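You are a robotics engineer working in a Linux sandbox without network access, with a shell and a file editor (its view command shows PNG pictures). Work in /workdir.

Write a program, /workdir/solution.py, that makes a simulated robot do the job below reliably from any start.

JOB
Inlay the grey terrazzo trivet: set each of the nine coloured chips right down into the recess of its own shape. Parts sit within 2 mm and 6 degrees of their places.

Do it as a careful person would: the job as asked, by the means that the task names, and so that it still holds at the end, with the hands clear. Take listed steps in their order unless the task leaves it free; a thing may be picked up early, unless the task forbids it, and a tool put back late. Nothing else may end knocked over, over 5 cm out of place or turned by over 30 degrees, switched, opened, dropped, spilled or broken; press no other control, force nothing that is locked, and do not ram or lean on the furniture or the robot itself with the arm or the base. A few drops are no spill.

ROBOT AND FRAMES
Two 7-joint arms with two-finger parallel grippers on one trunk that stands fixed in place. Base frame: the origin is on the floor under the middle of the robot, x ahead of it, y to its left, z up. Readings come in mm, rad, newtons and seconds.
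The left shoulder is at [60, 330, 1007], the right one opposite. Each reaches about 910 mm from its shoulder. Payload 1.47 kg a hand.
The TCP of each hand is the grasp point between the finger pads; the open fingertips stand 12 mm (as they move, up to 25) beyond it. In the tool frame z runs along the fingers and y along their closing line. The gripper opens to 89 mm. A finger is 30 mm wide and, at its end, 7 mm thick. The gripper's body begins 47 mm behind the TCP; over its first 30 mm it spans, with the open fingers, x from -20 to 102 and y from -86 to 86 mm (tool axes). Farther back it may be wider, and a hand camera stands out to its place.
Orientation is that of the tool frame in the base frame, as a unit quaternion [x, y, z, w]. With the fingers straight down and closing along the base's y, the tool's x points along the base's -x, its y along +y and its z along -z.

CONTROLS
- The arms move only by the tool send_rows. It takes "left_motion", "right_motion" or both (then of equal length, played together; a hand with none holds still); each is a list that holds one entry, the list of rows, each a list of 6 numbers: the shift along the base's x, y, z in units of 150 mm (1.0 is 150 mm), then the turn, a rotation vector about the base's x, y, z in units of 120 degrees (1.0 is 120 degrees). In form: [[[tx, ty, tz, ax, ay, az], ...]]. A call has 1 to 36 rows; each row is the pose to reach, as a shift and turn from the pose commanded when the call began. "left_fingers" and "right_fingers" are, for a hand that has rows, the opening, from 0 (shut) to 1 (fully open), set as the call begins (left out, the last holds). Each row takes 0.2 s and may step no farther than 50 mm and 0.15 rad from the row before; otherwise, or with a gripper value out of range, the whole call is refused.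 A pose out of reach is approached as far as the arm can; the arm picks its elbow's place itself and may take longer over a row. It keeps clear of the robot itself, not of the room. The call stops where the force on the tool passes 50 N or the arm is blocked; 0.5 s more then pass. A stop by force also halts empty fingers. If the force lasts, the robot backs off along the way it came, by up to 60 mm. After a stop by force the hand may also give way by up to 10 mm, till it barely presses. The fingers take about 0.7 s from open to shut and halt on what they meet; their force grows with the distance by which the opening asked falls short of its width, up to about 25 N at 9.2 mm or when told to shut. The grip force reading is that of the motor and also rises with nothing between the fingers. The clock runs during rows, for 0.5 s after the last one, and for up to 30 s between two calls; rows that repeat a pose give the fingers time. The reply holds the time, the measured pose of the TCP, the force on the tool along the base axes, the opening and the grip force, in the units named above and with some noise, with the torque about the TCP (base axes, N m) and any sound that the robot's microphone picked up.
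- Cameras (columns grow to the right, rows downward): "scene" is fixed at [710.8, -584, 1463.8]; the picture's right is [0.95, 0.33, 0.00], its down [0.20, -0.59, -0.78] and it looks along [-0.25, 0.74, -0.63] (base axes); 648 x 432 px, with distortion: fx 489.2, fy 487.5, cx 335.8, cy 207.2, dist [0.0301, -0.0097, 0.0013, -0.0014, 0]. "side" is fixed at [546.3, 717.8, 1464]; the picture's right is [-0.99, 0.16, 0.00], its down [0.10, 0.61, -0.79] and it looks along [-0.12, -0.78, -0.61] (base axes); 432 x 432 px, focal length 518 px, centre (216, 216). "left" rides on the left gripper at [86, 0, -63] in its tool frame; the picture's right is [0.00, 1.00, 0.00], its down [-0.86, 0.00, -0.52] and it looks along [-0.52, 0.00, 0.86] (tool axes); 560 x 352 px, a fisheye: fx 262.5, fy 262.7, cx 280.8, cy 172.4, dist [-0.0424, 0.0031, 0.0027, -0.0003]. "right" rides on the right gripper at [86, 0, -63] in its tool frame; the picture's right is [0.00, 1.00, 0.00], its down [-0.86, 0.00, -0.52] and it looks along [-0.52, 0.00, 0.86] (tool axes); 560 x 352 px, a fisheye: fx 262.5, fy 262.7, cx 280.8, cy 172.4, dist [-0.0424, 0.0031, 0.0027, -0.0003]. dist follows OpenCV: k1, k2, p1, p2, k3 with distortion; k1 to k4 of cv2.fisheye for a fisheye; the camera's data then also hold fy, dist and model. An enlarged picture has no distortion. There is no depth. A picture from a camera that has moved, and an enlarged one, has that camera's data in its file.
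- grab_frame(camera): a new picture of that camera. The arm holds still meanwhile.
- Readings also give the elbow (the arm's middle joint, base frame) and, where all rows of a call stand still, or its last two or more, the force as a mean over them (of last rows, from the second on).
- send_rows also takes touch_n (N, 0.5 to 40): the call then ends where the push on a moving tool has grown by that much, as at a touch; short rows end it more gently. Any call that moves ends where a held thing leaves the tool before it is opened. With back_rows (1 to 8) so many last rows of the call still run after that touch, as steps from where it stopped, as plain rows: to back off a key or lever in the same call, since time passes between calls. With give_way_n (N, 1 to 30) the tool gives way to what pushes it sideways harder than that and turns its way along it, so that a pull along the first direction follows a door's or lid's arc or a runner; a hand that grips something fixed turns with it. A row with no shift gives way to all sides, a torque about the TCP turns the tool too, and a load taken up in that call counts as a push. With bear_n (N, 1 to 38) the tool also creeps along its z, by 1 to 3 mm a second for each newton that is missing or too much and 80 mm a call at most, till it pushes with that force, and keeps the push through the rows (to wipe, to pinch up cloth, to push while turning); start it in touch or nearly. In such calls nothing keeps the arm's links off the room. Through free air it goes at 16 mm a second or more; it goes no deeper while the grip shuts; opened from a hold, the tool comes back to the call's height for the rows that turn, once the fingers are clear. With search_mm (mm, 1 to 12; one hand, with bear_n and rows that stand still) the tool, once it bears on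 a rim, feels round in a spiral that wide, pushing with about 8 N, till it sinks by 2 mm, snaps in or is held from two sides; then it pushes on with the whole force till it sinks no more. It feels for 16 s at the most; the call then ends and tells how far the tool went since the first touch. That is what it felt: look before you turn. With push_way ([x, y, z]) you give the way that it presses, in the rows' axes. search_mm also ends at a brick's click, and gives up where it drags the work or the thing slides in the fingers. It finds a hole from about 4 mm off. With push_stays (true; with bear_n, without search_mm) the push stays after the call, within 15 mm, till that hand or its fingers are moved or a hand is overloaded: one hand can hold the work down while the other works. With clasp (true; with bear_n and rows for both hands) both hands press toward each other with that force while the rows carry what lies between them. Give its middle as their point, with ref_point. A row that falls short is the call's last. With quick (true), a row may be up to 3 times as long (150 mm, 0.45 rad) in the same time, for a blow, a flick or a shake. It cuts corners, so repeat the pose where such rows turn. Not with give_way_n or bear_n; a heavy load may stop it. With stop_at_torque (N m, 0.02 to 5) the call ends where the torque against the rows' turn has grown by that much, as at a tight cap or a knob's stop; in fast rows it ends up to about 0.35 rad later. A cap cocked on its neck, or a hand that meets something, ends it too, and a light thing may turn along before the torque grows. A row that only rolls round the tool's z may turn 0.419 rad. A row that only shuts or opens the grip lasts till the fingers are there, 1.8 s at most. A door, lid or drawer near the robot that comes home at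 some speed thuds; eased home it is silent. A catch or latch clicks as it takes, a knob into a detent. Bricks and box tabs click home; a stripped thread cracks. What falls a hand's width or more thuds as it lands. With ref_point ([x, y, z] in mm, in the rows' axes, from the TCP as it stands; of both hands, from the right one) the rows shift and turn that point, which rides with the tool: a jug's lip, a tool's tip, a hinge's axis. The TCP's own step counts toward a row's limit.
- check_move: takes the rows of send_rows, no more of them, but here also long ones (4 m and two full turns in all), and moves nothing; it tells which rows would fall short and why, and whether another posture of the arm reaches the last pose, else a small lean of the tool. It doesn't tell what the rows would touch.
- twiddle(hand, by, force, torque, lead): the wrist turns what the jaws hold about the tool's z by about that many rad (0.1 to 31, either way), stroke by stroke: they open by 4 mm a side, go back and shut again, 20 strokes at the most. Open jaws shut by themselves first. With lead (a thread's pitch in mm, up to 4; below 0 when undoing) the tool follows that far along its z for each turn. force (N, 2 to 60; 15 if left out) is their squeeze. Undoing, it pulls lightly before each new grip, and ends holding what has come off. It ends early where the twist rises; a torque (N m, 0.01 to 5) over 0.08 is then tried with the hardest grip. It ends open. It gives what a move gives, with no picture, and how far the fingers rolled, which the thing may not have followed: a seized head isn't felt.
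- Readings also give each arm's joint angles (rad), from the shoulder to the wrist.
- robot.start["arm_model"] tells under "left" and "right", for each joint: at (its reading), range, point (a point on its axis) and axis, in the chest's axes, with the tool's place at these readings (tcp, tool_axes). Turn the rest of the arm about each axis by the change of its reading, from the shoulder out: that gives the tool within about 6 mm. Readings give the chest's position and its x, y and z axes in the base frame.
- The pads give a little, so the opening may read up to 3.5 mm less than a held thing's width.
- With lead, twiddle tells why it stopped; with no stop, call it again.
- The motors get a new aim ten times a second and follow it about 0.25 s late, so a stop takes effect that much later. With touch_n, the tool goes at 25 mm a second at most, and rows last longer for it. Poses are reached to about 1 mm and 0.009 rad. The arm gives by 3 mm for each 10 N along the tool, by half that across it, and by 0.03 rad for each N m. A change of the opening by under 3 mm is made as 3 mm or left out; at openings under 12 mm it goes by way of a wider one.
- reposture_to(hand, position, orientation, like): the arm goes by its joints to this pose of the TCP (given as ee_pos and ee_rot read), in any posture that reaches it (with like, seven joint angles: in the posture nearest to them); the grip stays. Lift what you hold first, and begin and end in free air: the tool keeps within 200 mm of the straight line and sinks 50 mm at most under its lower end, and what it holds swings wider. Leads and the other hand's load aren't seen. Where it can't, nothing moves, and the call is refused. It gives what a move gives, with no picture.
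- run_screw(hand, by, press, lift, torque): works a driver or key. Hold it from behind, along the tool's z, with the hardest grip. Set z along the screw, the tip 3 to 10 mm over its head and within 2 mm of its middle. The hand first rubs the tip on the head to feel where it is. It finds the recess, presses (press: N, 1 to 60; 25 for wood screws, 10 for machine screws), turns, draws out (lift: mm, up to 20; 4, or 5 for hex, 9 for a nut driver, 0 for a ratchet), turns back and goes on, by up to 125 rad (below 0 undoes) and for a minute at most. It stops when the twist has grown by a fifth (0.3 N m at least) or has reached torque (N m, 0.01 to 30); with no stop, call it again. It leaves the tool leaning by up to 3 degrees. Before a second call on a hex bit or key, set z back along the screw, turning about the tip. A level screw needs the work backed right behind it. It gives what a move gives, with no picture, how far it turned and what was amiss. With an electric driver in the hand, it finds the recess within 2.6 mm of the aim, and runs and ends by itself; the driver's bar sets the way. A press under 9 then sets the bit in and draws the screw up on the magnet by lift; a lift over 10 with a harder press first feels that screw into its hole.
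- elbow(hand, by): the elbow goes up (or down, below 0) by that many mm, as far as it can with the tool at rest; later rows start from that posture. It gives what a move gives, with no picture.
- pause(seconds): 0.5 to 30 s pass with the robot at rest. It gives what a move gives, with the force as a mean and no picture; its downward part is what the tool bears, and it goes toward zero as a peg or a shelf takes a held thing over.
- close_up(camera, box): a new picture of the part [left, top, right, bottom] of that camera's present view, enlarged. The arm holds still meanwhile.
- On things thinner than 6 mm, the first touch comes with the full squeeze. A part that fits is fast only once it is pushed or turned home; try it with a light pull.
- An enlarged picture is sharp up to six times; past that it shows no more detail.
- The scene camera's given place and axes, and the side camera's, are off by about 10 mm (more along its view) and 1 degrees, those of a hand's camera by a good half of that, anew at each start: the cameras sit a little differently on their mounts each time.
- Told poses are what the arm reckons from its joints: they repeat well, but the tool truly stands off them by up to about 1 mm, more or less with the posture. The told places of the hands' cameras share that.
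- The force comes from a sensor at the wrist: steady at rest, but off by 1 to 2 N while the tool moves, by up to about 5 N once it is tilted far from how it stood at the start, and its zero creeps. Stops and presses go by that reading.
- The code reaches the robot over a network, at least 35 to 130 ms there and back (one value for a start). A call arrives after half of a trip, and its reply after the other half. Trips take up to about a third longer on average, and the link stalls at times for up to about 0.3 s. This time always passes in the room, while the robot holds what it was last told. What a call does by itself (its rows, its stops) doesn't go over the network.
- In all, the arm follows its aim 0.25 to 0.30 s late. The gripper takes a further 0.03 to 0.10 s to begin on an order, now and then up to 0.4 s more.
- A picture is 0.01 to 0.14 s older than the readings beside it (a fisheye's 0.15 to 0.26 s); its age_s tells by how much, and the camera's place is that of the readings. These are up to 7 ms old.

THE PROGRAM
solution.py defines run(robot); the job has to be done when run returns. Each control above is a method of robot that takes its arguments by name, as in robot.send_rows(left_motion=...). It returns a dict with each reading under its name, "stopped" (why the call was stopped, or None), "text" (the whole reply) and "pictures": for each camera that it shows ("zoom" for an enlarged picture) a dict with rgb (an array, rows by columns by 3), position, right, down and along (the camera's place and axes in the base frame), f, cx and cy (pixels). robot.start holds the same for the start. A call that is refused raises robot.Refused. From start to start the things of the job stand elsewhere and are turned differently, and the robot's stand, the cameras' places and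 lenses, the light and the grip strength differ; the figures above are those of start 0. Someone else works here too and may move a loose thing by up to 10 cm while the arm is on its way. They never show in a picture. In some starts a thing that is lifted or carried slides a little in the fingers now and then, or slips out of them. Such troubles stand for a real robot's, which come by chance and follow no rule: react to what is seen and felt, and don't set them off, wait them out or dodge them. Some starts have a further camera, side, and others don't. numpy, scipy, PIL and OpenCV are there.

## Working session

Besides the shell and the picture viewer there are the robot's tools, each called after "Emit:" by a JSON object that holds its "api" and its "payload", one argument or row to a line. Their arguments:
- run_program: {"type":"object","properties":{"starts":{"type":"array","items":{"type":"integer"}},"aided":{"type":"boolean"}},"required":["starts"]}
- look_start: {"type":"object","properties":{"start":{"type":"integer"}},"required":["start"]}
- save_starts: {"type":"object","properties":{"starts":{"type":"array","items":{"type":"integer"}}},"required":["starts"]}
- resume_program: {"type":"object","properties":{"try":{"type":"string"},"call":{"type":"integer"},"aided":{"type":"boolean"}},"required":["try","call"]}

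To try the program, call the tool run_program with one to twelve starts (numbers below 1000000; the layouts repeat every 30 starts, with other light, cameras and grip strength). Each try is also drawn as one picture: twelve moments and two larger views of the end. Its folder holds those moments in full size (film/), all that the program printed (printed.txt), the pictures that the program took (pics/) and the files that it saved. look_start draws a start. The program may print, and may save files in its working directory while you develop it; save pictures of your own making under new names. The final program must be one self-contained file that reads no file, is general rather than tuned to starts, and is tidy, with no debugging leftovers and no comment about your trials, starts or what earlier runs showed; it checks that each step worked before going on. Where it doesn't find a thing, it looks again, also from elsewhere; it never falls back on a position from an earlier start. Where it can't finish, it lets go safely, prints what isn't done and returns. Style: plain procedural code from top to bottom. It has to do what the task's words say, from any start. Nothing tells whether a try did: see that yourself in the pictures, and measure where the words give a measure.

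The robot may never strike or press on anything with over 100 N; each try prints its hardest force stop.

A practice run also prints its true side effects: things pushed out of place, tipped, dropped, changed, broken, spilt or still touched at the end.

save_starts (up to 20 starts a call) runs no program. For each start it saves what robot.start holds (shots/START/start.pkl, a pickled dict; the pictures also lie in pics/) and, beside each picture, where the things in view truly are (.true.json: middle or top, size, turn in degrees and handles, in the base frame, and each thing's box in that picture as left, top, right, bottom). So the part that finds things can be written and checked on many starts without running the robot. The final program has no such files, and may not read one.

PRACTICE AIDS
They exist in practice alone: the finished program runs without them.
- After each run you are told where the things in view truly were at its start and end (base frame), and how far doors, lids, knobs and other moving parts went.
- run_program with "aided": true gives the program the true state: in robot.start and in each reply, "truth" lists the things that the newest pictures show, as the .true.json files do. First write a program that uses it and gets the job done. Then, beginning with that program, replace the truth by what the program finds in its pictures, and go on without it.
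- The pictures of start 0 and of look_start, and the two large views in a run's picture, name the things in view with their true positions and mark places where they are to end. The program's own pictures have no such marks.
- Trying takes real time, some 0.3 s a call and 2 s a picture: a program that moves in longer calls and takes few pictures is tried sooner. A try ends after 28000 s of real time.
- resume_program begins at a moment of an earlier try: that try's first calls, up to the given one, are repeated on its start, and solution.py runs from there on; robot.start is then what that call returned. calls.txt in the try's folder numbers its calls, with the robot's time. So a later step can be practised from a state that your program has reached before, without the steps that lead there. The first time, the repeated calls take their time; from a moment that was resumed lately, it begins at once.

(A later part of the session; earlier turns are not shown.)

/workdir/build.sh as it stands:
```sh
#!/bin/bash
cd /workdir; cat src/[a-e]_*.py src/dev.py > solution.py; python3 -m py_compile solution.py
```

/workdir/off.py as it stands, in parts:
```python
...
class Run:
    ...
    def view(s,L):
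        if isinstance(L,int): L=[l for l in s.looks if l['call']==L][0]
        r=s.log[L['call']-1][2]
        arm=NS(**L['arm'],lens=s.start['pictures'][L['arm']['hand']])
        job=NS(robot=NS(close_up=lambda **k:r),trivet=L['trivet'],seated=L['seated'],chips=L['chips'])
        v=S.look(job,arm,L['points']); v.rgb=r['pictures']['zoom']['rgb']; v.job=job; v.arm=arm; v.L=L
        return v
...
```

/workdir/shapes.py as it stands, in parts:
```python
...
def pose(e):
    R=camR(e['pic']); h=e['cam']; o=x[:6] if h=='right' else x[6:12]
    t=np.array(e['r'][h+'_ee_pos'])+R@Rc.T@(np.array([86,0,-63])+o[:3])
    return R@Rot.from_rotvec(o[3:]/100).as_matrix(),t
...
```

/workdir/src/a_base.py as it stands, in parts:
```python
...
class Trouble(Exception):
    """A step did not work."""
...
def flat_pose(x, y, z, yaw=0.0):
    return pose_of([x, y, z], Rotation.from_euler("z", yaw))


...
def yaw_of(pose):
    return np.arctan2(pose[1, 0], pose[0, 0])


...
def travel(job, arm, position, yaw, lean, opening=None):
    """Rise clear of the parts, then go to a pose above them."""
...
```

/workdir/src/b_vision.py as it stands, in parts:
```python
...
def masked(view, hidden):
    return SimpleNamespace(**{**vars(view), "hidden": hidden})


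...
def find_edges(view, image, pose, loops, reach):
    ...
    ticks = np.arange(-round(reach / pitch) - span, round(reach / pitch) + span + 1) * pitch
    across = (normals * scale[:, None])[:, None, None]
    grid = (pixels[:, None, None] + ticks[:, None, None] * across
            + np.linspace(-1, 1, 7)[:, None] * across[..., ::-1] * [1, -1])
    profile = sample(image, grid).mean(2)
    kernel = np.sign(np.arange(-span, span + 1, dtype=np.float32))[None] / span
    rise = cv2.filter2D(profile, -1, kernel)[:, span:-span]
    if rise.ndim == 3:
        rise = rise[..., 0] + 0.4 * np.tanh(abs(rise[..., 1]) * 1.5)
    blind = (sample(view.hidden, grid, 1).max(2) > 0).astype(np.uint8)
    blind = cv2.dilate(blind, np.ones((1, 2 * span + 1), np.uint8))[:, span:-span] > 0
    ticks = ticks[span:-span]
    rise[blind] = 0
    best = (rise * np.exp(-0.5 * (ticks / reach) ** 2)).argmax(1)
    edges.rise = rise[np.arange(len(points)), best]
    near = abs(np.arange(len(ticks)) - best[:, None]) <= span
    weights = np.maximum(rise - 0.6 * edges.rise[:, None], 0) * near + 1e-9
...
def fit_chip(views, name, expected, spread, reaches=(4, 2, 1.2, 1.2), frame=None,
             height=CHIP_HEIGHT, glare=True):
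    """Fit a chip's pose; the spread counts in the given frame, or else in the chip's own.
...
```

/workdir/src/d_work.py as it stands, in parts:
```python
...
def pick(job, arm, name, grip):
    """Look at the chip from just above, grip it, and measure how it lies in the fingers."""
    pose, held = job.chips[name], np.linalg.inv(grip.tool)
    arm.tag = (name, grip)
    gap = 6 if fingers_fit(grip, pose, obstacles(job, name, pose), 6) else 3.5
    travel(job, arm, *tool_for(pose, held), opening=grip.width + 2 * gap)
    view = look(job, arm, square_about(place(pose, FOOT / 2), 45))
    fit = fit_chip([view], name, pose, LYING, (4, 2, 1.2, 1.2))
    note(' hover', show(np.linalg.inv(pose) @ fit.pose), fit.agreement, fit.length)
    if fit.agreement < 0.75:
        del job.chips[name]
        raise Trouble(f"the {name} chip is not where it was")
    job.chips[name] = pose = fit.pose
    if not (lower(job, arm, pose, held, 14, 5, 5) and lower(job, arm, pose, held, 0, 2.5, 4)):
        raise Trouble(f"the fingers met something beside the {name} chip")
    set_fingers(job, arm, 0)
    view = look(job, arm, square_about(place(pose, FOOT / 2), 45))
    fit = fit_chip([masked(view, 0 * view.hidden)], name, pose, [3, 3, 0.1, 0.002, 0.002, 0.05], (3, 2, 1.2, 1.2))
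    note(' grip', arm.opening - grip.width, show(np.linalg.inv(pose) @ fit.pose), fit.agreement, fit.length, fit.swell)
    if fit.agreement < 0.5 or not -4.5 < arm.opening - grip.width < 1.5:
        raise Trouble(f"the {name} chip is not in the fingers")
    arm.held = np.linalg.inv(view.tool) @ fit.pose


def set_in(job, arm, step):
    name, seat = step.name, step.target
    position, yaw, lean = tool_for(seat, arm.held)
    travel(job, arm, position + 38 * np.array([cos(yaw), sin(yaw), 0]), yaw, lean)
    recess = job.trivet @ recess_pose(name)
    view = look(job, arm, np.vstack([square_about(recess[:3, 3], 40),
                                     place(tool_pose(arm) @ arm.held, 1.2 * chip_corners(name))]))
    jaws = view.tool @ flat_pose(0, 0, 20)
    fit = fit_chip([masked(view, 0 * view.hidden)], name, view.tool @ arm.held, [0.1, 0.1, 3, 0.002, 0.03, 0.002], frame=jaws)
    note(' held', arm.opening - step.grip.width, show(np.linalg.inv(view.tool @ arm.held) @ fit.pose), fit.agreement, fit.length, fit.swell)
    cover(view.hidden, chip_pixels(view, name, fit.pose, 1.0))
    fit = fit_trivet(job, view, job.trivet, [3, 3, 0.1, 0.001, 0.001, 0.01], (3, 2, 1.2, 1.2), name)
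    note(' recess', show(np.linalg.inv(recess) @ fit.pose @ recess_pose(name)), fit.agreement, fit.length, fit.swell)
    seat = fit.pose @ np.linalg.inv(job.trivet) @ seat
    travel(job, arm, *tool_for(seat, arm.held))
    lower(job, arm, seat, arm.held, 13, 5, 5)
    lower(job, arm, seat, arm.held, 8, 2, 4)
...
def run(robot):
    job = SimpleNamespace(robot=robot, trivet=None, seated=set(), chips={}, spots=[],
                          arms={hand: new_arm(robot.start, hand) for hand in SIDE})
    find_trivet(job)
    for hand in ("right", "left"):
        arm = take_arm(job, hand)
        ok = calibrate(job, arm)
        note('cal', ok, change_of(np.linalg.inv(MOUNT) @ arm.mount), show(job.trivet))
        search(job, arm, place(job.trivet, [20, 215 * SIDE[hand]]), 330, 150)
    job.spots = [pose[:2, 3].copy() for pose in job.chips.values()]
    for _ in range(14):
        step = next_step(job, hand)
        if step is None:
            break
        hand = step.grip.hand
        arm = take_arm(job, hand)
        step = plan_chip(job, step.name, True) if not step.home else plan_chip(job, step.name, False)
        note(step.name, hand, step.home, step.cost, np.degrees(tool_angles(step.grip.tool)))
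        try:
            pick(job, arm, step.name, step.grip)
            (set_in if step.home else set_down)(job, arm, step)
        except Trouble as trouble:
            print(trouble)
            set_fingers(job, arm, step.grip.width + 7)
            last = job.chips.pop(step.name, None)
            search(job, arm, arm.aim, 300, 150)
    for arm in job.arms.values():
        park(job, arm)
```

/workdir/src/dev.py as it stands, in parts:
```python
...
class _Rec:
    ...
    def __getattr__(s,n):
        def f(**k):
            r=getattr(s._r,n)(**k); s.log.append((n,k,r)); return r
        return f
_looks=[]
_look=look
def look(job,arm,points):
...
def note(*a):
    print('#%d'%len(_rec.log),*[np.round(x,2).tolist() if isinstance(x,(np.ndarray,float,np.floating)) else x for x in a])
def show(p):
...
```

View /workdir/v/t.png

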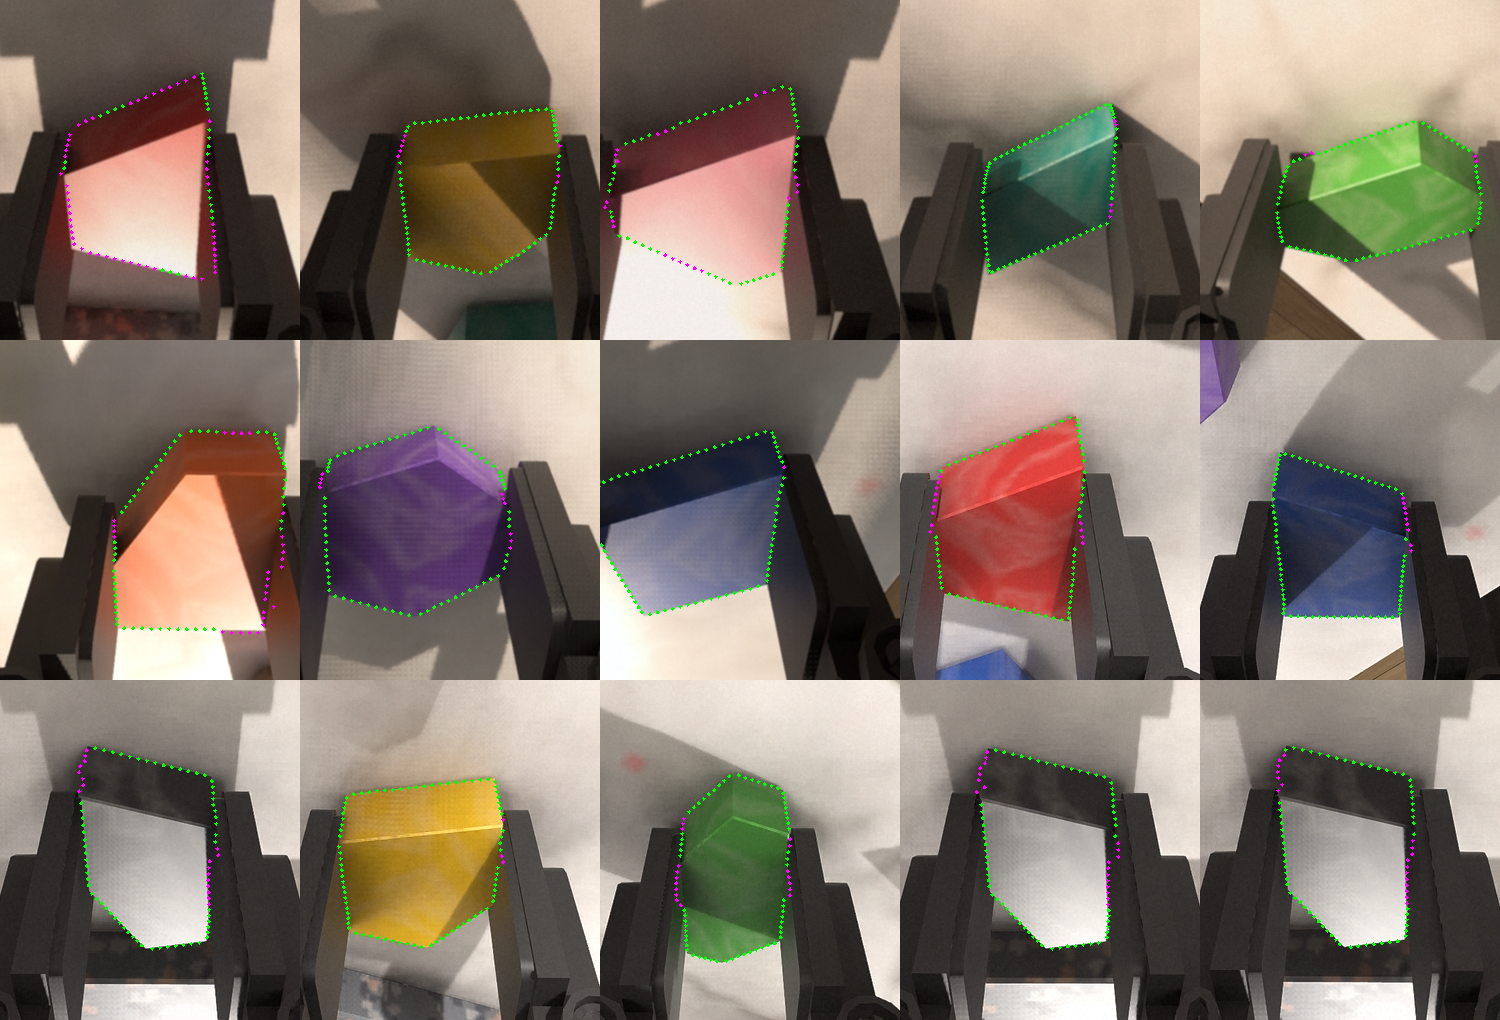

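```bash
cd /workdir; python3 - <<'EOF'
s=open('src/b_vision.py').read()
s=s.replace("rise = rise[..., 0] + 0.4 *","rise = np.maximum(rise[..., 0], 0) + 0.4 *")
open('src/b_vision.py','w').write(s)
s=open('src/d_work.py').read()
s=s.replace("fit = fit_chip([masked(view, 0 * view.hidden)], name, pose, [3, 3, 0.1, 0.002, 0.002, 0.05], (3, 2, 1.2, 1.2))","""pinched = view.tool @ held
    pinched = flat_pose(*pinched[:2, 3], pose[2, 3], yaw_of(pinched))
    fit = fit_chip([view], name, pinched, [3, 0.12, 0.05, 0.001, 0.001, 0.005], (3, 2, 1.2, 1.2),
                   pinched @ grip.jaws)""")
s=s.replace("fit = fit_chip([masked(view, 0 * view.hidden)], name, view.tool @ arm.held,","fit = fit_chip([view], name, view.tool @ arm.held,")
s=s.replace("[0.1, 0.1, 3, 0.002, 0.03, 0.002]","[0.05, 0.05, 3, 0.001, 0.03, 0.001]")
s=s.replace("""    travel(job, arm, position + 38 * np.array([cos(yaw), sin(yaw), 0]), yaw, lean)
""","""    travel(job, arm, position + 38 * np.array([cos(yaw), sin(yaw), 0]), yaw, lean)
    if arm.opening < step.grip.width - 5:
        raise Trouble("slipped out")
""")
s=s.replace("            print(trouble)\n","            note('TROUBLE', trouble)\n")
open('src/d_work.py','w').write(s)
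s=open('src/dev.py').read()
s=s.replace("r=getattr(s._r,n)(**k); s.log.append((n,k,r)); return r","""r=getattr(s._r,n)(**k); s.log.append((n,k,r))
            if r.get('stopped') and 'changed by as much' not in r['stopped'] or 'sound' in r['text'] or 'out of reach' in r['text']: note('STOP',r.get('stopped'),[l for l in r['text'].split('\\n') if 'sound' in l or 'reach' in l])
            return r""")
s=s.replace("    print('#%d'%len(_rec.log),*[np.round(x,2).tolist() if isinstance(x,(np.ndarray,float,np.floating)) else x for x in a])","""    line=' '.join(map(str,['#%d'%len(_rec.log),*[np.round(x,2).tolist() if isinstance(x,(np.ndarray,float,np.floating)) else x for x in a]]))
    open('notes.txt','a').write(line+'\\n')
    if isinstance(a[0],str) and a[0][:2].isupper(): print(line)""")
open('src/dev.py','w').write(s)
EOF
./build.sh
```

```text
(no output)
```

Emit:
{"api": "run_program", "payload": {
  "starts": [1,2,4,5,8,11],
  "aided": true
}}

```text
start 1: the program ran to its end; ended at 366 s after 195 calls; force stops 0; side effects: none; picture: runs/011_start1/film.png
truly, at the start (base frame, mm): grey terrazzo trivet middle [662.0, 54.0, 857.0], turned -88.0 degrees; red chip middle [597.0, -96.0, 858.0], turned 1.0 degrees; yellow chip middle [720.0, 268.0, 858.0], turned -169.0 degrees; teal chip middle [611.0, 325.0, 858.0], turned 66.0 degrees; purple chip middle [648.0, -185.0, 858.0], turned -146.0 degrees; orange chip middle [749.0, -195.0, 858.0], turned 4.0 degrees; green chip middle [621.0, 227.0, 858.0], turned 37.0 degrees; blue chip middle [573.0, -161.0, 858.0], turned 180.0 degrees; pink chip middle [686.0, 333.0, 858.0], turned 50.0 degrees; black chip middle [693.0, -110.0, 858.0], turned 5.0 degrees
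truly, at the end (base frame, mm): grey terrazzo trivet middle [662.0, 54.0, 857.0], turned -88.0 degrees; red chip middle [724.0, 121.0, 866.0], turned -68.0 degrees; yellow chip middle [726.0, 58.0, 866.0], turned 27.0 degrees; teal chip middle [725.0, -5.0, 866.0], turned 52.0 degrees; purple chip middle [661.0, 114.0, 866.0], turned -23.0 degrees; orange chip middle [753.0, -205.0, 858.0], turned -5.0 degrees; green chip middle [665.0, -7.0, 866.0], turned -38.0 degrees; blue chip middle [601.0, 113.0, 866.0], turned 71.0 degrees; pink chip middle [603.0, 57.0, 866.0], turned 112.0 degrees; black chip middle [602.0, -8.0, 866.0], turned 11.0 degrees
truly, parts that move: stirrer power key slides from 0 (shut) to 2 (open) mm: -0 at the start, -0 to -0 on the way, -0 at the end
#159 STOP stopped in row 5 (right hand): the held thing left the tool; the commanded pose is now the measured one []
#160 TROUBLE slipped out
calls 195 cpu 11 wall 530

start 2: the program ran to its end; ended at 367 s after 196 calls; force stops 0; side effects: none; picture: runs/011_start2/film.png
truly, at the start (base frame, mm): grey terrazzo trivet middle [614.0, -53.0, 857.0], turned -91.0 degrees; red chip middle [533.0, -199.0, 858.0], turned -23.0 degrees; yellow chip middle [634.0, 117.0, 858.0], turned 140.0 degrees; teal chip middle [592.0, 198.0, 858.0], turned 90.0 degrees; purple chip middle [629.0, -327.0, 858.0], turned 51.0 degrees; orange chip middle [717.0, -270.0, 858.0], turned 60.0 degrees; green chip middle [544.0, 140.0, 858.0], turned -100.0 degrees; blue chip middle [535.0, -309.0, 858.0], turned -161.0 degrees; pink chip middle [669.0, 211.0, 858.0], turned 178.0 degrees; black chip middle [643.0, -217.0, 858.0], turned -78.0 degrees
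truly, at the end (base frame, mm): grey terrazzo trivet middle [614.0, -53.0, 857.0], turned -91.0 degrees; red chip middle [660.0, 36.0, 872.0], turned -69.0 degrees; yellow chip middle [677.0, -52.0, 866.0], turned 24.0 degrees; teal chip middle [674.0, -116.0, 866.0], turned 49.0 degrees; purple chip middle [649.0, -14.0, 872.0], turned -29.0 degrees; orange chip middle [614.0, -55.0, 866.0], turned -105.0 degrees; green chip middle [614.0, -114.0, 866.0], turned -41.0 degrees; blue chip middle [556.0, 9.0, 866.0], turned 69.0 degrees; pink chip middle [555.0, -48.0, 866.0], turned 109.0 degrees; black chip middle [680.0, -216.0, 863.0], turned -94.0 degrees
truly, parts that move: spray bottle trigger turns from 0 (shut) to 20 (open) degrees: -0 at the start, -0 to -0 on the way, -0 at the end
#59 STOP stopped in row 12 (left hand): the held thing left the tool; the commanded pose is now the measured one []
#59 TROUBLE the left hand was stopped on its way
#106 STOP stopped in row 8 (right hand): the held thing left the tool; the commanded pose is now the measured one []
#106 TROUBLE the right hand was stopped on its way
#116 STOP stopped in row 5 (right hand): the held thing left the tool; the commanded pose is now the measured one []
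#117 TROUBLE slipped out
#131 STOP None ['right hand out of reach, approached as far as the arm can: row 6 (row 6: joint 1 at its end (1 is at the shoulder); short by 4.0 mm and 0.052 rad)']
#131 TROUBLE the right hand was stopped on its way
#135 STOP None ['right hand out of reach, approached as far as the arm can: row 7 (row 7: joint 1 at its end (1 is at the shoulder); short by 13.0 mm and 0.052 rad)']
#135 TROUBLE the right hand was stopped on its way
#140 TROUBLE the blue chip is not where it was
calls 196 cpu 14 wall 553

start 4: the program ran to its end; ended at 331 s after 176 calls; force stops 0; side effects: none; picture: runs/011_start4/film.png
truly, at the start (base frame, mm): grey terrazzo trivet middle [600.0, -64.0, 857.0], turned -97.0 degrees; red chip middle [519.0, -214.0, 858.0], turned -155.0 degrees; yellow chip middle [565.0, 99.0, 858.0], turned -64.0 degrees; teal chip middle [535.0, 235.0, 858.0], turned -27.0 degrees; purple chip middle [617.0, -313.0, 858.0], turned 51.0 degrees; orange chip middle [716.0, -249.0, 858.0], turned -52.0 degrees; green chip middle [498.0, 151.0, 858.0], turned -1.0 degrees; blue chip middle [529.0, -299.0, 858.0], turned -66.0 degrees; pink chip middle [627.0, 143.0, 858.0], turned 95.0 degrees; black chip middle [612.0, -219.0, 858.0], turned -104.0 degrees
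truly, at the end (base frame, mm): grey terrazzo trivet middle [600.0, -64.0, 857.0], turned -97.0 degrees; red chip middle [675.0, -46.0, 872.0], turned -76.0 degrees; yellow chip middle [565.0, 99.0, 858.0], turned -64.0 degrees; teal chip middle [653.0, -131.0, 866.0], turned -137.0 degrees; purple chip middle [606.0, -5.0, 866.0], turned -31.0 degrees; orange chip middle [600.0, -67.0, 866.0], turned -111.0 degrees; green chip middle [593.0, -125.0, 866.0], turned -46.0 degrees; blue chip middle [548.0, 4.0, 866.0], turned 64.0 degrees; pink chip middle [542.0, -53.0, 866.0], turned 103.0 degrees; black chip middle [531.0, -117.0, 866.0], turned 2.0 degrees
truly, parts that move: spray bottle trigger turns from 0 (shut) to 20 (open) degrees: -0 at the start, -0 to -0 on the way, -0 at the end
#63 STOP None ['right hand out of reach, approached as far as the arm can: row 12 (row 12: joint 1 at its end (1 is at the shoulder); short by 6.0 mm and 0.035 rad)']
#63 TROUBLE the right hand was stopped on its way
#139 STOP None ['right hand out of reach, approached as far as the arm can: row 3 (row 3: joint 1 at its end (1 is at the shoulder); short by 11.0 mm and 0.122 rad)']
#139 TROUBLE the right hand was stopped on its way
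calls 176 cpu 11 wall 480

start 5: the program ran to its end; ended at 349 s after 187 calls; force stops 0; side effects: none; picture: runs/011_start5/film.png
truly, at the start (base frame, mm): grey terrazzo trivet middle [640.0, 35.0, 857.0], turned -88.0 degrees; red chip middle [594.0, -116.0, 858.0], turned -7.0 degrees; yellow chip middle [683.0, 200.0, 858.0], turned -176.0 degrees; teal chip middle [621.0, 302.0, 858.0], turned -69.0 degrees; purple chip middle [688.0, -199.0, 858.0], turned 89.0 degrees; orange chip middle [774.0, -148.0, 858.0], turned -78.0 degrees; green chip middle [624.0, 187.0, 858.0], turned -90.0 degrees; blue chip middle [631.0, -203.0, 858.0], turned -98.0 degrees; pink chip middle [733.0, 284.0, 858.0], turned -131.0 degrees; black chip middle [687.0, -107.0, 858.0], turned 89.0 degrees
truly, at the end (base frame, mm): grey terrazzo trivet middle [640.0, 35.0, 857.0], turned -88.0 degrees; red chip middle [702.0, 103.0, 866.0], turned -68.0 degrees; yellow chip middle [703.0, 39.0, 866.0], turned 27.0 degrees; teal chip middle [703.0, -24.0, 866.0], turned -128.0 degrees; purple chip middle [638.0, 95.0, 866.0], turned -23.0 degrees; orange chip middle [640.0, 33.0, 866.0], turned -104.0 degrees; green chip middle [642.0, -26.0, 866.0], turned -38.0 degrees; blue chip middle [579.0, 95.0, 866.0], turned 71.0 degrees; pink chip middle [581.0, 38.0, 866.0], turned 112.0 degrees; black chip middle [580.0, -27.0, 866.0], turned 12.0 degrees
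truly, parts that move: spray bottle trigger turns from 0 (shut) to 20 (open) degrees: -0 at the start, -0 to -0 on the way, -0 at the end
calls 187 cpu 11 wall 528

start 8: the program ran to its end; ended at 383 s after 205 calls; force stops 0; side effects: none; picture: runs/011_start8/film.png
truly, at the start (base frame, mm): grey terrazzo trivet middle [664.0, 104.0, 857.0], turned -91.0 degrees; red chip middle [595.0, -37.0, 858.0], turned 3.0 degrees; yellow chip middle [727.0, 280.0, 858.0], turned -126.0 degrees; teal chip middle [630.0, 387.0, 858.0], turned -126.0 degrees; purple chip middle [722.0, -119.0, 858.0], turned -92.0 degrees; orange chip middle [757.0, -46.0, 858.0], turned 136.0 degrees; green chip middle [557.0, 246.0, 858.0], turned 9.0 degrees; blue chip middle [591.0, -97.0, 858.0], turned 127.0 degrees; pink chip middle [630.0, 276.0, 858.0], turned 0.0 degrees; black chip middle [674.0, -49.0, 858.0], turned 86.0 degrees
truly, at the end (base frame, mm): grey terrazzo trivet middle [665.0, 104.0, 857.0], turned -91.0 degrees; red chip middle [730.0, 168.0, 866.0], turned -71.0 degrees; yellow chip middle [729.0, 105.0, 866.0], turned 24.0 degrees; teal chip middle [725.0, 42.0, 866.0], turned -131.0 degrees; purple chip middle [666.0, 164.0, 866.0], turned -26.0 degrees; orange chip middle [664.0, 102.0, 866.0], turned -106.0 degrees; green chip middle [664.0, 43.0, 866.0], turned -41.0 degrees; blue chip middle [607.0, 165.0, 866.0], turned 69.0 degrees; pink chip middle [605.0, 110.0, 866.0], turned 110.0 degrees; black chip middle [602.0, 44.0, 866.0], turned 9.0 degrees
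truly, parts that move: spray bottle trigger turns from 0 (shut) to 20 (open) degrees: -0 at the start, -0 to -0 on the way, -0 at the end
calls 205 cpu 12 wall 577

start 11: the program ran to its end; ended at 372 s after 200 calls; force stops 0; side effects: none; picture: runs/011_start11/film.png
truly, at the start (base frame, mm): grey terrazzo trivet middle [655.0, -54.0, 857.0], turned -92.0 degrees; red chip middle [604.0, -202.0, 858.0], turned -29.0 degrees; yellow chip middle [667.0, 113.0, 858.0], turned -114.0 degrees; teal chip middle [621.0, 223.0, 858.0], turned -152.0 degrees; purple chip middle [660.0, -292.0, 858.0], turned 91.0 degrees; orange chip middle [753.0, -201.0, 858.0], turned 1.0 degrees; green chip middle [564.0, 138.0, 858.0], turned 132.0 degrees; blue chip middle [581.0, -264.0, 858.0], turned 26.0 degrees; pink chip middle [745.0, 175.0, 858.0], turned 101.0 degrees; black chip middle [786.0, -85.0, 858.0], turned 97.0 degrees
truly, at the end (base frame, mm): grey terrazzo trivet middle [655.0, -54.0, 857.0], turned -92.0 degrees; red chip middle [720.0, 9.0, 866.0], turned -72.0 degrees; yellow chip middle [719.0, -54.0, 866.0], turned 23.0 degrees; teal chip middle [714.0, -117.0, 866.0], turned -132.0 degrees; purple chip middle [657.0, 6.0, 866.0], turned -27.0 degrees; orange chip middle [655.0, -56.0, 866.0], turned -107.0 degrees; green chip middle [596.0, 90.0, 858.0], turned 176.0 degrees; blue chip middle [582.0, -134.0, 872.0], turned 61.0 degrees; pink chip middle [597.0, -47.0, 866.0], turned 108.0 degrees; black chip middle [591.0, -102.0, 877.0], turned -12.0 degrees
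truly, parts that move: spray bottle trigger turns from 0 (shut) to 20 (open) degrees: -0 at the start, -0 to -0 on the way, -0 at the end
#96 STOP stopped in row 8 (right hand): the held thing left the tool; the commanded pose is now the measured one []
#96 TROUBLE the right hand was stopped on its way
#107 STOP stopped in row 11 (right hand): the held thing left the tool; the commanded pose is now the measured one []
#107 TROUBLE the right hand was stopped on its way
calls 200 cpu 13 wall 552
```

```bash
cd /workdir; for s in 1 2 4 11; do echo == $s; grep -E "^#[0-9]+ ([a-z]+ (left|right)| held| seated|STOP|TROUBLE|  lower -2)" runs/011_start$s/notes.txt | cut -c1-130; done
```

```text
== 1
#36 green left True 0.0 [-180.0, -0.0]
#45  held 0.0 [-0.06, 0.02, 0.5, 0.01, -1.01, 0.01] 1.0 64.0 -0.19
#49   lower -2 True [0.56, 0.49, 0.07, -0.0, 0.06, -0.18] [-0.8, 0.3, 2.8]
#52  seated [0.75, 0.45, 0.01, 0.75, 0.01, 0.01] 0.92 144.0
#52 pink left True 2.1 [-0.0, -0.0]
#61  held -0.1 [-0.21, 0.0, 0.68, 0.02, -3.16, -0.01] 0.56 50.0 -0.0
#65   lower -2 True [-0.1, -0.05, -0.13, 0.18, 0.22, -0.05] [-0.6, 0.3, 3.2]
#68  seated [-0.74, 0.13, 0.01, -0.13, -0.01, -0.0] 0.79 126.0
#68 red left True 8.0 [-180.0, 8.0]
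#77  held 0.1 [0.06, -0.0, -0.11, 0.01, 1.13, -0.01] 0.95 70.0 -0.24
#81   lower -2 True [0.17, -0.19, 0.1, 0.1, 0.18, -0.13] [-0.5, 0.6, 2.8]
#84  seated [0.86, -0.15, 0.0, -0.02, -0.01, 0.0] 0.84 130.0
#84 blue left True 8.0 [-0.0, 8.0]
#93  held 0.0 [0.08, -0.0, 0.33, 0.0, 0.82, -0.0] 1.0 66.0 -0.13
#97   lower -2 True [0.02, -0.21, -0.16, -0.11, -0.16, -0.11] [0.4, 0.2, 2.8]
#100  seated [-0.62, 0.15, 0.01, -0.28, -0.01, -0.01] 0.84 140.0
#100 teal left True 17.75 [61.39, 15.0]
#109  held -0.0 [-0.05, -0.04, -0.1, -0.01, -0.83, 1.54] 1.0 82.0 -0.1
#113   lower -2 True [-0.13, -0.48, 0.1, 0.1, 0.03, 0.03] [-0.6, 0.6, 3.1]
#116  seated [-0.24, -0.95, -0.0, 1.1, 0.0, -0.01] 0.86 130.0
#116 yellow left True 20.5 [98.37, 8.0]
#127  held -0.08 [0.0, 0.01, 0.14, -0.0, 0.04, 0.25] 0.95 84.0 -0.18
#131   lower -2 True [0.24, -0.3, 0.34, 0.05, -0.21, 0.21] [0.4, 0.6, 2.6]
#134  seated [-0.24, -0.58, 0.0, -0.33, 0.01, 0.01] 0.84 132.0
#136 black right True 0.0 [-180.0, -0.0]
#145  held -0.1 [-0.02, 0.02, 0.32, -0.0, -0.23, -0.0] 1.0 74.0 -0.17
#149   lower -2 True [0.31, 0.09, -0.51, 0.08, 0.11, 0.04] [-1.4, -0.5, 2.6]
#152  seated [1.96, 0.52, 0.01, -0.65, 0.0, -0.01] 0.71 110.0
#152 orange right True 21.0 [-90.0, 21.0]
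#159 STOP stopped in row 5 (right hand): the held thing left the tool; the commanded pose is now the measured one []
#160 TROUBLE slipped out
#163 purple right False 25.6 [-0.0, -0.0]
#174   lower -2 False [0.0, 0.2, 0.19, -0.22, -0.01, -0.0] [-0.3, 0.1, 0.3]
#177 purple left True 0.0 [-180.0, -0.0]
#186  held 0.1 [-0.02, 0.0, 0.08, 0.0, -0.3, 0.01] 1.0 82.0 -0.28
#190   lower -2 True [0.43, -0.0, -0.06, 0.12, -0.09, 0.05] [-0.6, 0.3, 3.2]
#193  seated [1.01, -0.07, 0.0, 0.7, 0.0, 0.0] 0.92 148.0
== 2
#35 pink left True 2.1 [-0.0, -0.0]
#44  held 0.0 [0.03, 0.01, 0.0, -0.0, 0.37, -0.01] 0.8 70.0 -0.14
#48   lower -2 True [-0.34, -0.54, 0.33, -0.04, -0.05, 0.13] [-1.1, 1.2, 3.2]
#51  seated [-0.99, -0.31, 0.0, -0.2, -0.0, -0.01] 0.96 154.0
#51 red left True 8.0 [-180.0, 8.0]
#59 STOP stopped in row 12 (left hand): the held thing left the tool; the commanded pose is now the measured one []
#59 TROUBLE the left hand was stopped on its way
#62 yellow left True 20.16 [136.85, 8.0]
#71  held -0.08 [0.01, -0.01, -0.07, -0.0, 0.11, 0.1] 1.0 102.0 -0.27
#75   lower -2 True [-0.2, -0.19, 0.1, 0.21, -0.18, 0.17] [-0.2, 0.7, 2.7]
#78  seated [0.5, -0.54, 0.0, 0.19, 0.0, -0.0] 0.91 144.0
#80 orange right True 0.0 [-180.0, -0.0]
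#90  held 0.0 [0.22, 0.02, -1.35, 0.01, 2.75, 0.0] 1.0 92.0 0.1
#94   lower -2 True [-0.26, 0.08, 2.14, -0.17, -0.1, 0.15] [-0.6, -0.5, 4.8]
#95   lower -2 True [-0.66, 0.26, 0.55, 0.24, -0.24, 0.33] [-0.7, -0.3, 7.8]
#98  seated [-0.31, 0.25, 0.01, 1.21, 0.02, 0.0] 0.71 120.0
#98 blue right True 0.0 [-0.0, -0.0]
#106 STOP stopped in row 8 (right hand): the held thing left the tool; the commanded pose is now the measured one []
#106 TROUBLE the right hand was stopped on its way
#109 black right True 0.0 [-180.0, -0.0]
#116 STOP stopped in row 5 (right hand): the held thing left the tool; the commanded pose is now the measured one []
#117 TROUBLE slipped out
#120 purple right True 0.0 [-0.0, -0.0]
#131 STOP None ['right hand out of reach, approached as far as the arm can: row 6 (row 6: joint 1 at its end (1 is at the shoulder
#131 TROUBLE the right hand was stopped on its way
#134 green right True 0.0 [-0.0, -0.0]
#135 STOP None ['right hand out of reach, approached as far as the arm can: row 7 (row 7: joint 1 at its end (1 is at the shoulder
#135 TROUBLE the right hand was stopped on its way
#138 blue right True 0.0 [-180.0, -0.0]
#140 TROUBLE the blue chip is not where it was
#144 green right True 0.0 [-0.0, -0.0]
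#153  held 0.1 [0.12, -0.0, -3.54, -0.0, 2.0, -0.0] 1.0 66.0 -0.13
#157   lower -2 False [0.06, 0.64, 4.17, -0.12, -0.46, 0.26] [0.3, 0.0, 0.6]
#158   lower -2 False [0.13, 0.71, 4.36, -0.12, 0.1, -0.2] [-0.1, 0.1, 0.7]
#159   lower -2 False [0.24, 0.78, 4.17, -0.23, -0.29, 0.07] [-0.1, 0.3, 0.5]
#162  seated [-0.61, 0.75, 0.01, 0.12, -0.02, -0.01] 0.96 150.0
#162 blue right True 0.0 [-180.0, -0.0]
#171  held -0.1 [-0.09, 0.02, 0.23, -0.0, -1.07, -0.02] 0.86 62.0 -0.02
#175   lower -2 True [-0.08, -0.56, -0.18, 0.07, -0.0, 0.1] [-1.2, -0.6, 3.3]
#178  seated [0.39, -0.36, -0.0, 0.05, -0.02, -0.0] 0.88 146.0
#178 teal right True 21.0 [-180.0, 21.0]
#187  held 0.1 [0.18, 0.04, -0.41, 0.01, 1.39, 0.02] 1.0 64.0 -0.06
#191   lower -2 True [-0.1, -0.49, -0.1, 0.13, -0.14, 0.15] [-0.9, 0.8, 2.3]
#194  seated [-0.11, -0.35, -0.0, 0.4, -0.0, 0.0] 0.78 118.0
== 4
#36 pink left True 2.1 [-0.0, -0.0]
#45  held 0.1 [0.02, -0.0, -0.1, 0.01, 0.29, -0.0] 0.79 68.0 0.03
#49   lower -2 False [-0.13, -0.14, 3.06, 0.0, 0.24, -0.43] [0.2, -0.2, -0.1]
#50   lower -2 True [-0.11, -0.04, -0.04, 0.0, 0.24, -0.43] [0.1, -0.5, 2.3]
#53  seated [-0.81, -0.01, 0.0, -0.06, -0.0, -0.01] 0.98 156.0
#55 red right True 0.0 [-0.0, -0.0]
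#63 STOP None ['right hand out of reach, approached as far as the arm can: row 12 (row 12: joint 1 at its end (1 is at the shoulde
#63 TROUBLE the right hand was stopped on its way
#66 purple right True 0.0 [-0.0, -0.0]
#78  held 0.0 [-0.05, 0.02, -0.38, 0.01, -0.58, -0.01] 1.0 80.0 -0.0
#82   lower -2 True [0.58, -0.13, -0.06, -0.13, -0.02, 0.04] [3.3, 0.4, 2.1]
#85  seated [-0.1, 0.2, 0.0, 0.36, -0.03, -0.01] 1.0 160.0
#85 orange right True 0.0 [-180.0, -0.0]
#95  held -0.1 [0.06, -0.02, -0.1, -0.0, 0.64, -0.0] 1.0 88.0 0.29
#99   lower -2 True [-0.62, 0.05, 0.38, 0.01, 0.06, 0.01] [0.8, 1.6, 2.9]
#102  seated [-0.73, -0.28, 0.01, 0.48, 0.01, -0.01] 0.93 156.0
#102 blue right True 0.0 [-180.0, -0.0]
#111  held 0.0 [-0.01, 0.02, -0.06, -0.0, -0.21, -0.01] 0.83 60.0 0.17
#115   lower -2 True [-0.42, 0.33, 0.03, 0.26, -0.01, -0.15] [-0.1, -0.9, 3.7]
#118  seated [0.55, 0.05, 0.01, -0.09, 0.04, -0.01] 0.99 162.0
#118 black right True 0.0 [-180.0, -0.0]
#128  held -0.2 [-0.01, 0.02, 0.06, 0.01, -0.21, 0.0] 0.97 72.0 0.15
#132   lower -2 False [-0.75, -0.12, 4.29, 0.13, -0.1, 0.02] [-0.6, -0.8, 0.3]
#133   lower -2 False [-0.39, -0.69, 4.29, -0.1, -0.1, -0.1] [-0.6, -0.8, 0.4]
#134   lower -2 False [-0.57, -0.51, 4.09, -0.1, -0.1, -0.21] [-1.1, -0.5, 0.5]
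#137  seated [-0.4, -1.3, 0.01, -2.3, 0.01, 0.0] 0.7 108.0
#137 green right True 0.0 [-0.0, -0.0]
#139 STOP None ['right hand out of reach, approached as far as the arm can: row 3 (row 3: joint 1 at its end (1 is at the shoulder
#139 TROUBLE the right hand was stopped on its way
#142 green right True 0.0 [-0.0, -0.0]
#151  held -0.1 [0.02, 0.02, -0.05, 0.0, 0.23, 0.0] 1.0 62.0 -0.11
#155   lower -2 True [0.23, 0.96, 0.19, 0.03, -0.06, -0.01] [-1.3, -0.6, 3.2]
#158  seated [-0.35, 0.45, 0.01, 0.51, -0.0, -0.01] 0.95 148.0
#158 teal right True 17.75 [61.39, 15.0]
#167  held -0.1 [-0.03, -0.04, -0.08, 0.01, -0.6, 1.1] 0.98 80.0 -0.16
#171   lower -2 True [0.52, 0.48, 0.41, 0.05, 0.17, 0.1] [-1.1, -0.5, 3.4]
#174  seated [0.59, 0.72, 0.0, 0.13, -0.01, -0.0] 0.89 136.0
== 11
#36 pink left True 10.1 [-0.0, 8.0]
#45  held 0.1 [0.04, 0.02, 0.08, 0.0, 0.57, -0.0] 0.8 72.0 -0.14
#49   lower -2 False [-0.14, 0.16, 3.25, 0.15, -0.19, 0.15] [-0.4, -0.3, -0.4]
#50   lower -2 True [0.15, 0.25, 0.16, 0.02, 0.11, -0.22] [-1.0, 0.3, 2.1]
#53  seated [-0.59, 0.05, -0.0, 0.27, -0.01, 0.0] 0.95 152.0
#53 red left True 21.0 [-180.0, 21.0]
#62  held 0.1 [0.06, -0.05, -0.13, 0.0, 1.02, -0.01] 1.0 74.0 -0.08
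#66   lower -2 True [-0.2, 0.01, 0.16, -0.12, -0.23, -0.11] [-1.1, 0.1, 2.6]
#69  seated [0.44, -0.09, -0.0, -0.04, -0.01, 0.0] 0.86 132.0
#71 purple right True 0.0 [-0.0, -0.0]
#81  held 0.0 [0.0, -0.02, -0.11, 0.0, 0.03, -0.01] 1.0 80.0 -0.29
#85   lower -2 True [-0.11, 0.17, -0.08, 0.16, -0.11, 0.07] [-0.5, -0.5, 2.6]
#88  seated [-0.86, 0.06, 0.0, 0.19, 0.0, -0.0] 1.0 158.0
#88 blue right True 0.0 [-180.0, -0.0]
#96 STOP stopped in row 8 (right hand): the held thing left the tool; the commanded pose is now the measured one []
#96 TROUBLE the right hand was stopped on its way
#99 green right True 0.0 [-0.0, -0.0]
#107 STOP stopped in row 11 (right hand): the held thing left the tool; the commanded pose is now the measured one []
#107 TROUBLE the right hand was stopped on its way
#111 orange right True 8.0 [-180.0, 8.0]
#120  held 0.0 [-0.03, 0.08, 0.08, 0.02, -0.31, 0.01] 0.93 86.0 -0.16
#124   lower -2 True [0.11, -0.2, 0.09, 0.06, 0.0, 0.26] [-0.7, -0.4, 3.2]
#127  seated [0.32, -0.04, 0.01, 0.19, 0.01, 0.0] 0.87 142.0
#129 teal left False 25.99 [-180.0, -0.0]
#139   lower -2 False [0.39, -0.01, 0.09, 0.24, -0.11, 0.12] [-0.7, 0.1, 0.3]
#142 teal right True 0.0 [-180.0, -0.0]
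#151  held 0.1 [-0.01, 0.02, -2.2, 0.01, -0.01, -0.0] 0.88 56.0 -0.07
#155   lower -2 True [0.51, -0.44, 2.29, -0.08, -0.38, -0.02] [-1.8, -0.9, 4.7]
#156   lower -2 True [0.71, -0.39, 2.09, 0.03, -0.84, -0.1] [-1.9, -1.0, 9.4]
#157   lower -2 True [0.78, -0.47, 1.99, 0.13, -0.84, -0.1] [-2.6, -0.7, 13.9]
#160  seated [1.3, 0.02, 0.0, 0.66, -0.01, -0.01] 0.84 128.0
#162 yellow left True 31.0 [-180.0, 31.0]
#171  held 0.0 [0.27, -0.05, -0.44, 0.01, -0.47, -0.02] 1.0 78.0 -0.02
#175   lower -2 True [0.32, -0.1, -0.57, -0.03, 0.07, 0.19] [-0.5, 0.2, 1.6]
#178  seated [0.81, -0.38, 0.0, 0.01, 0.01, -0.0] 0.85 136.0
#180 black right True 59.9 [72.9, 21.0]
#189  held 0.06 [0.08, 0.12, 0.3, -0.0, -0.78, 2.45] 0.89 96.0 -0.21
#193   lower -2 False [0.35, 2.02, 18.46, -0.05, -0.34, 0.02] [-0.2, 0.8, 1.0]
#194   lower -2 False [0.77, 1.34, 17.85, 0.01, -0.65, -0.05] [-0.8, 0.5, 0.8]
#195   lower -2 False [0.43, 1.32, 17.1, 0.1, -0.18, -0.19] [-0.1, 0.6, 1.3]
#198  seated [2.86, 0.99, 0.0, 0.04, -0.0, -0.0] 0.27 42.0
```

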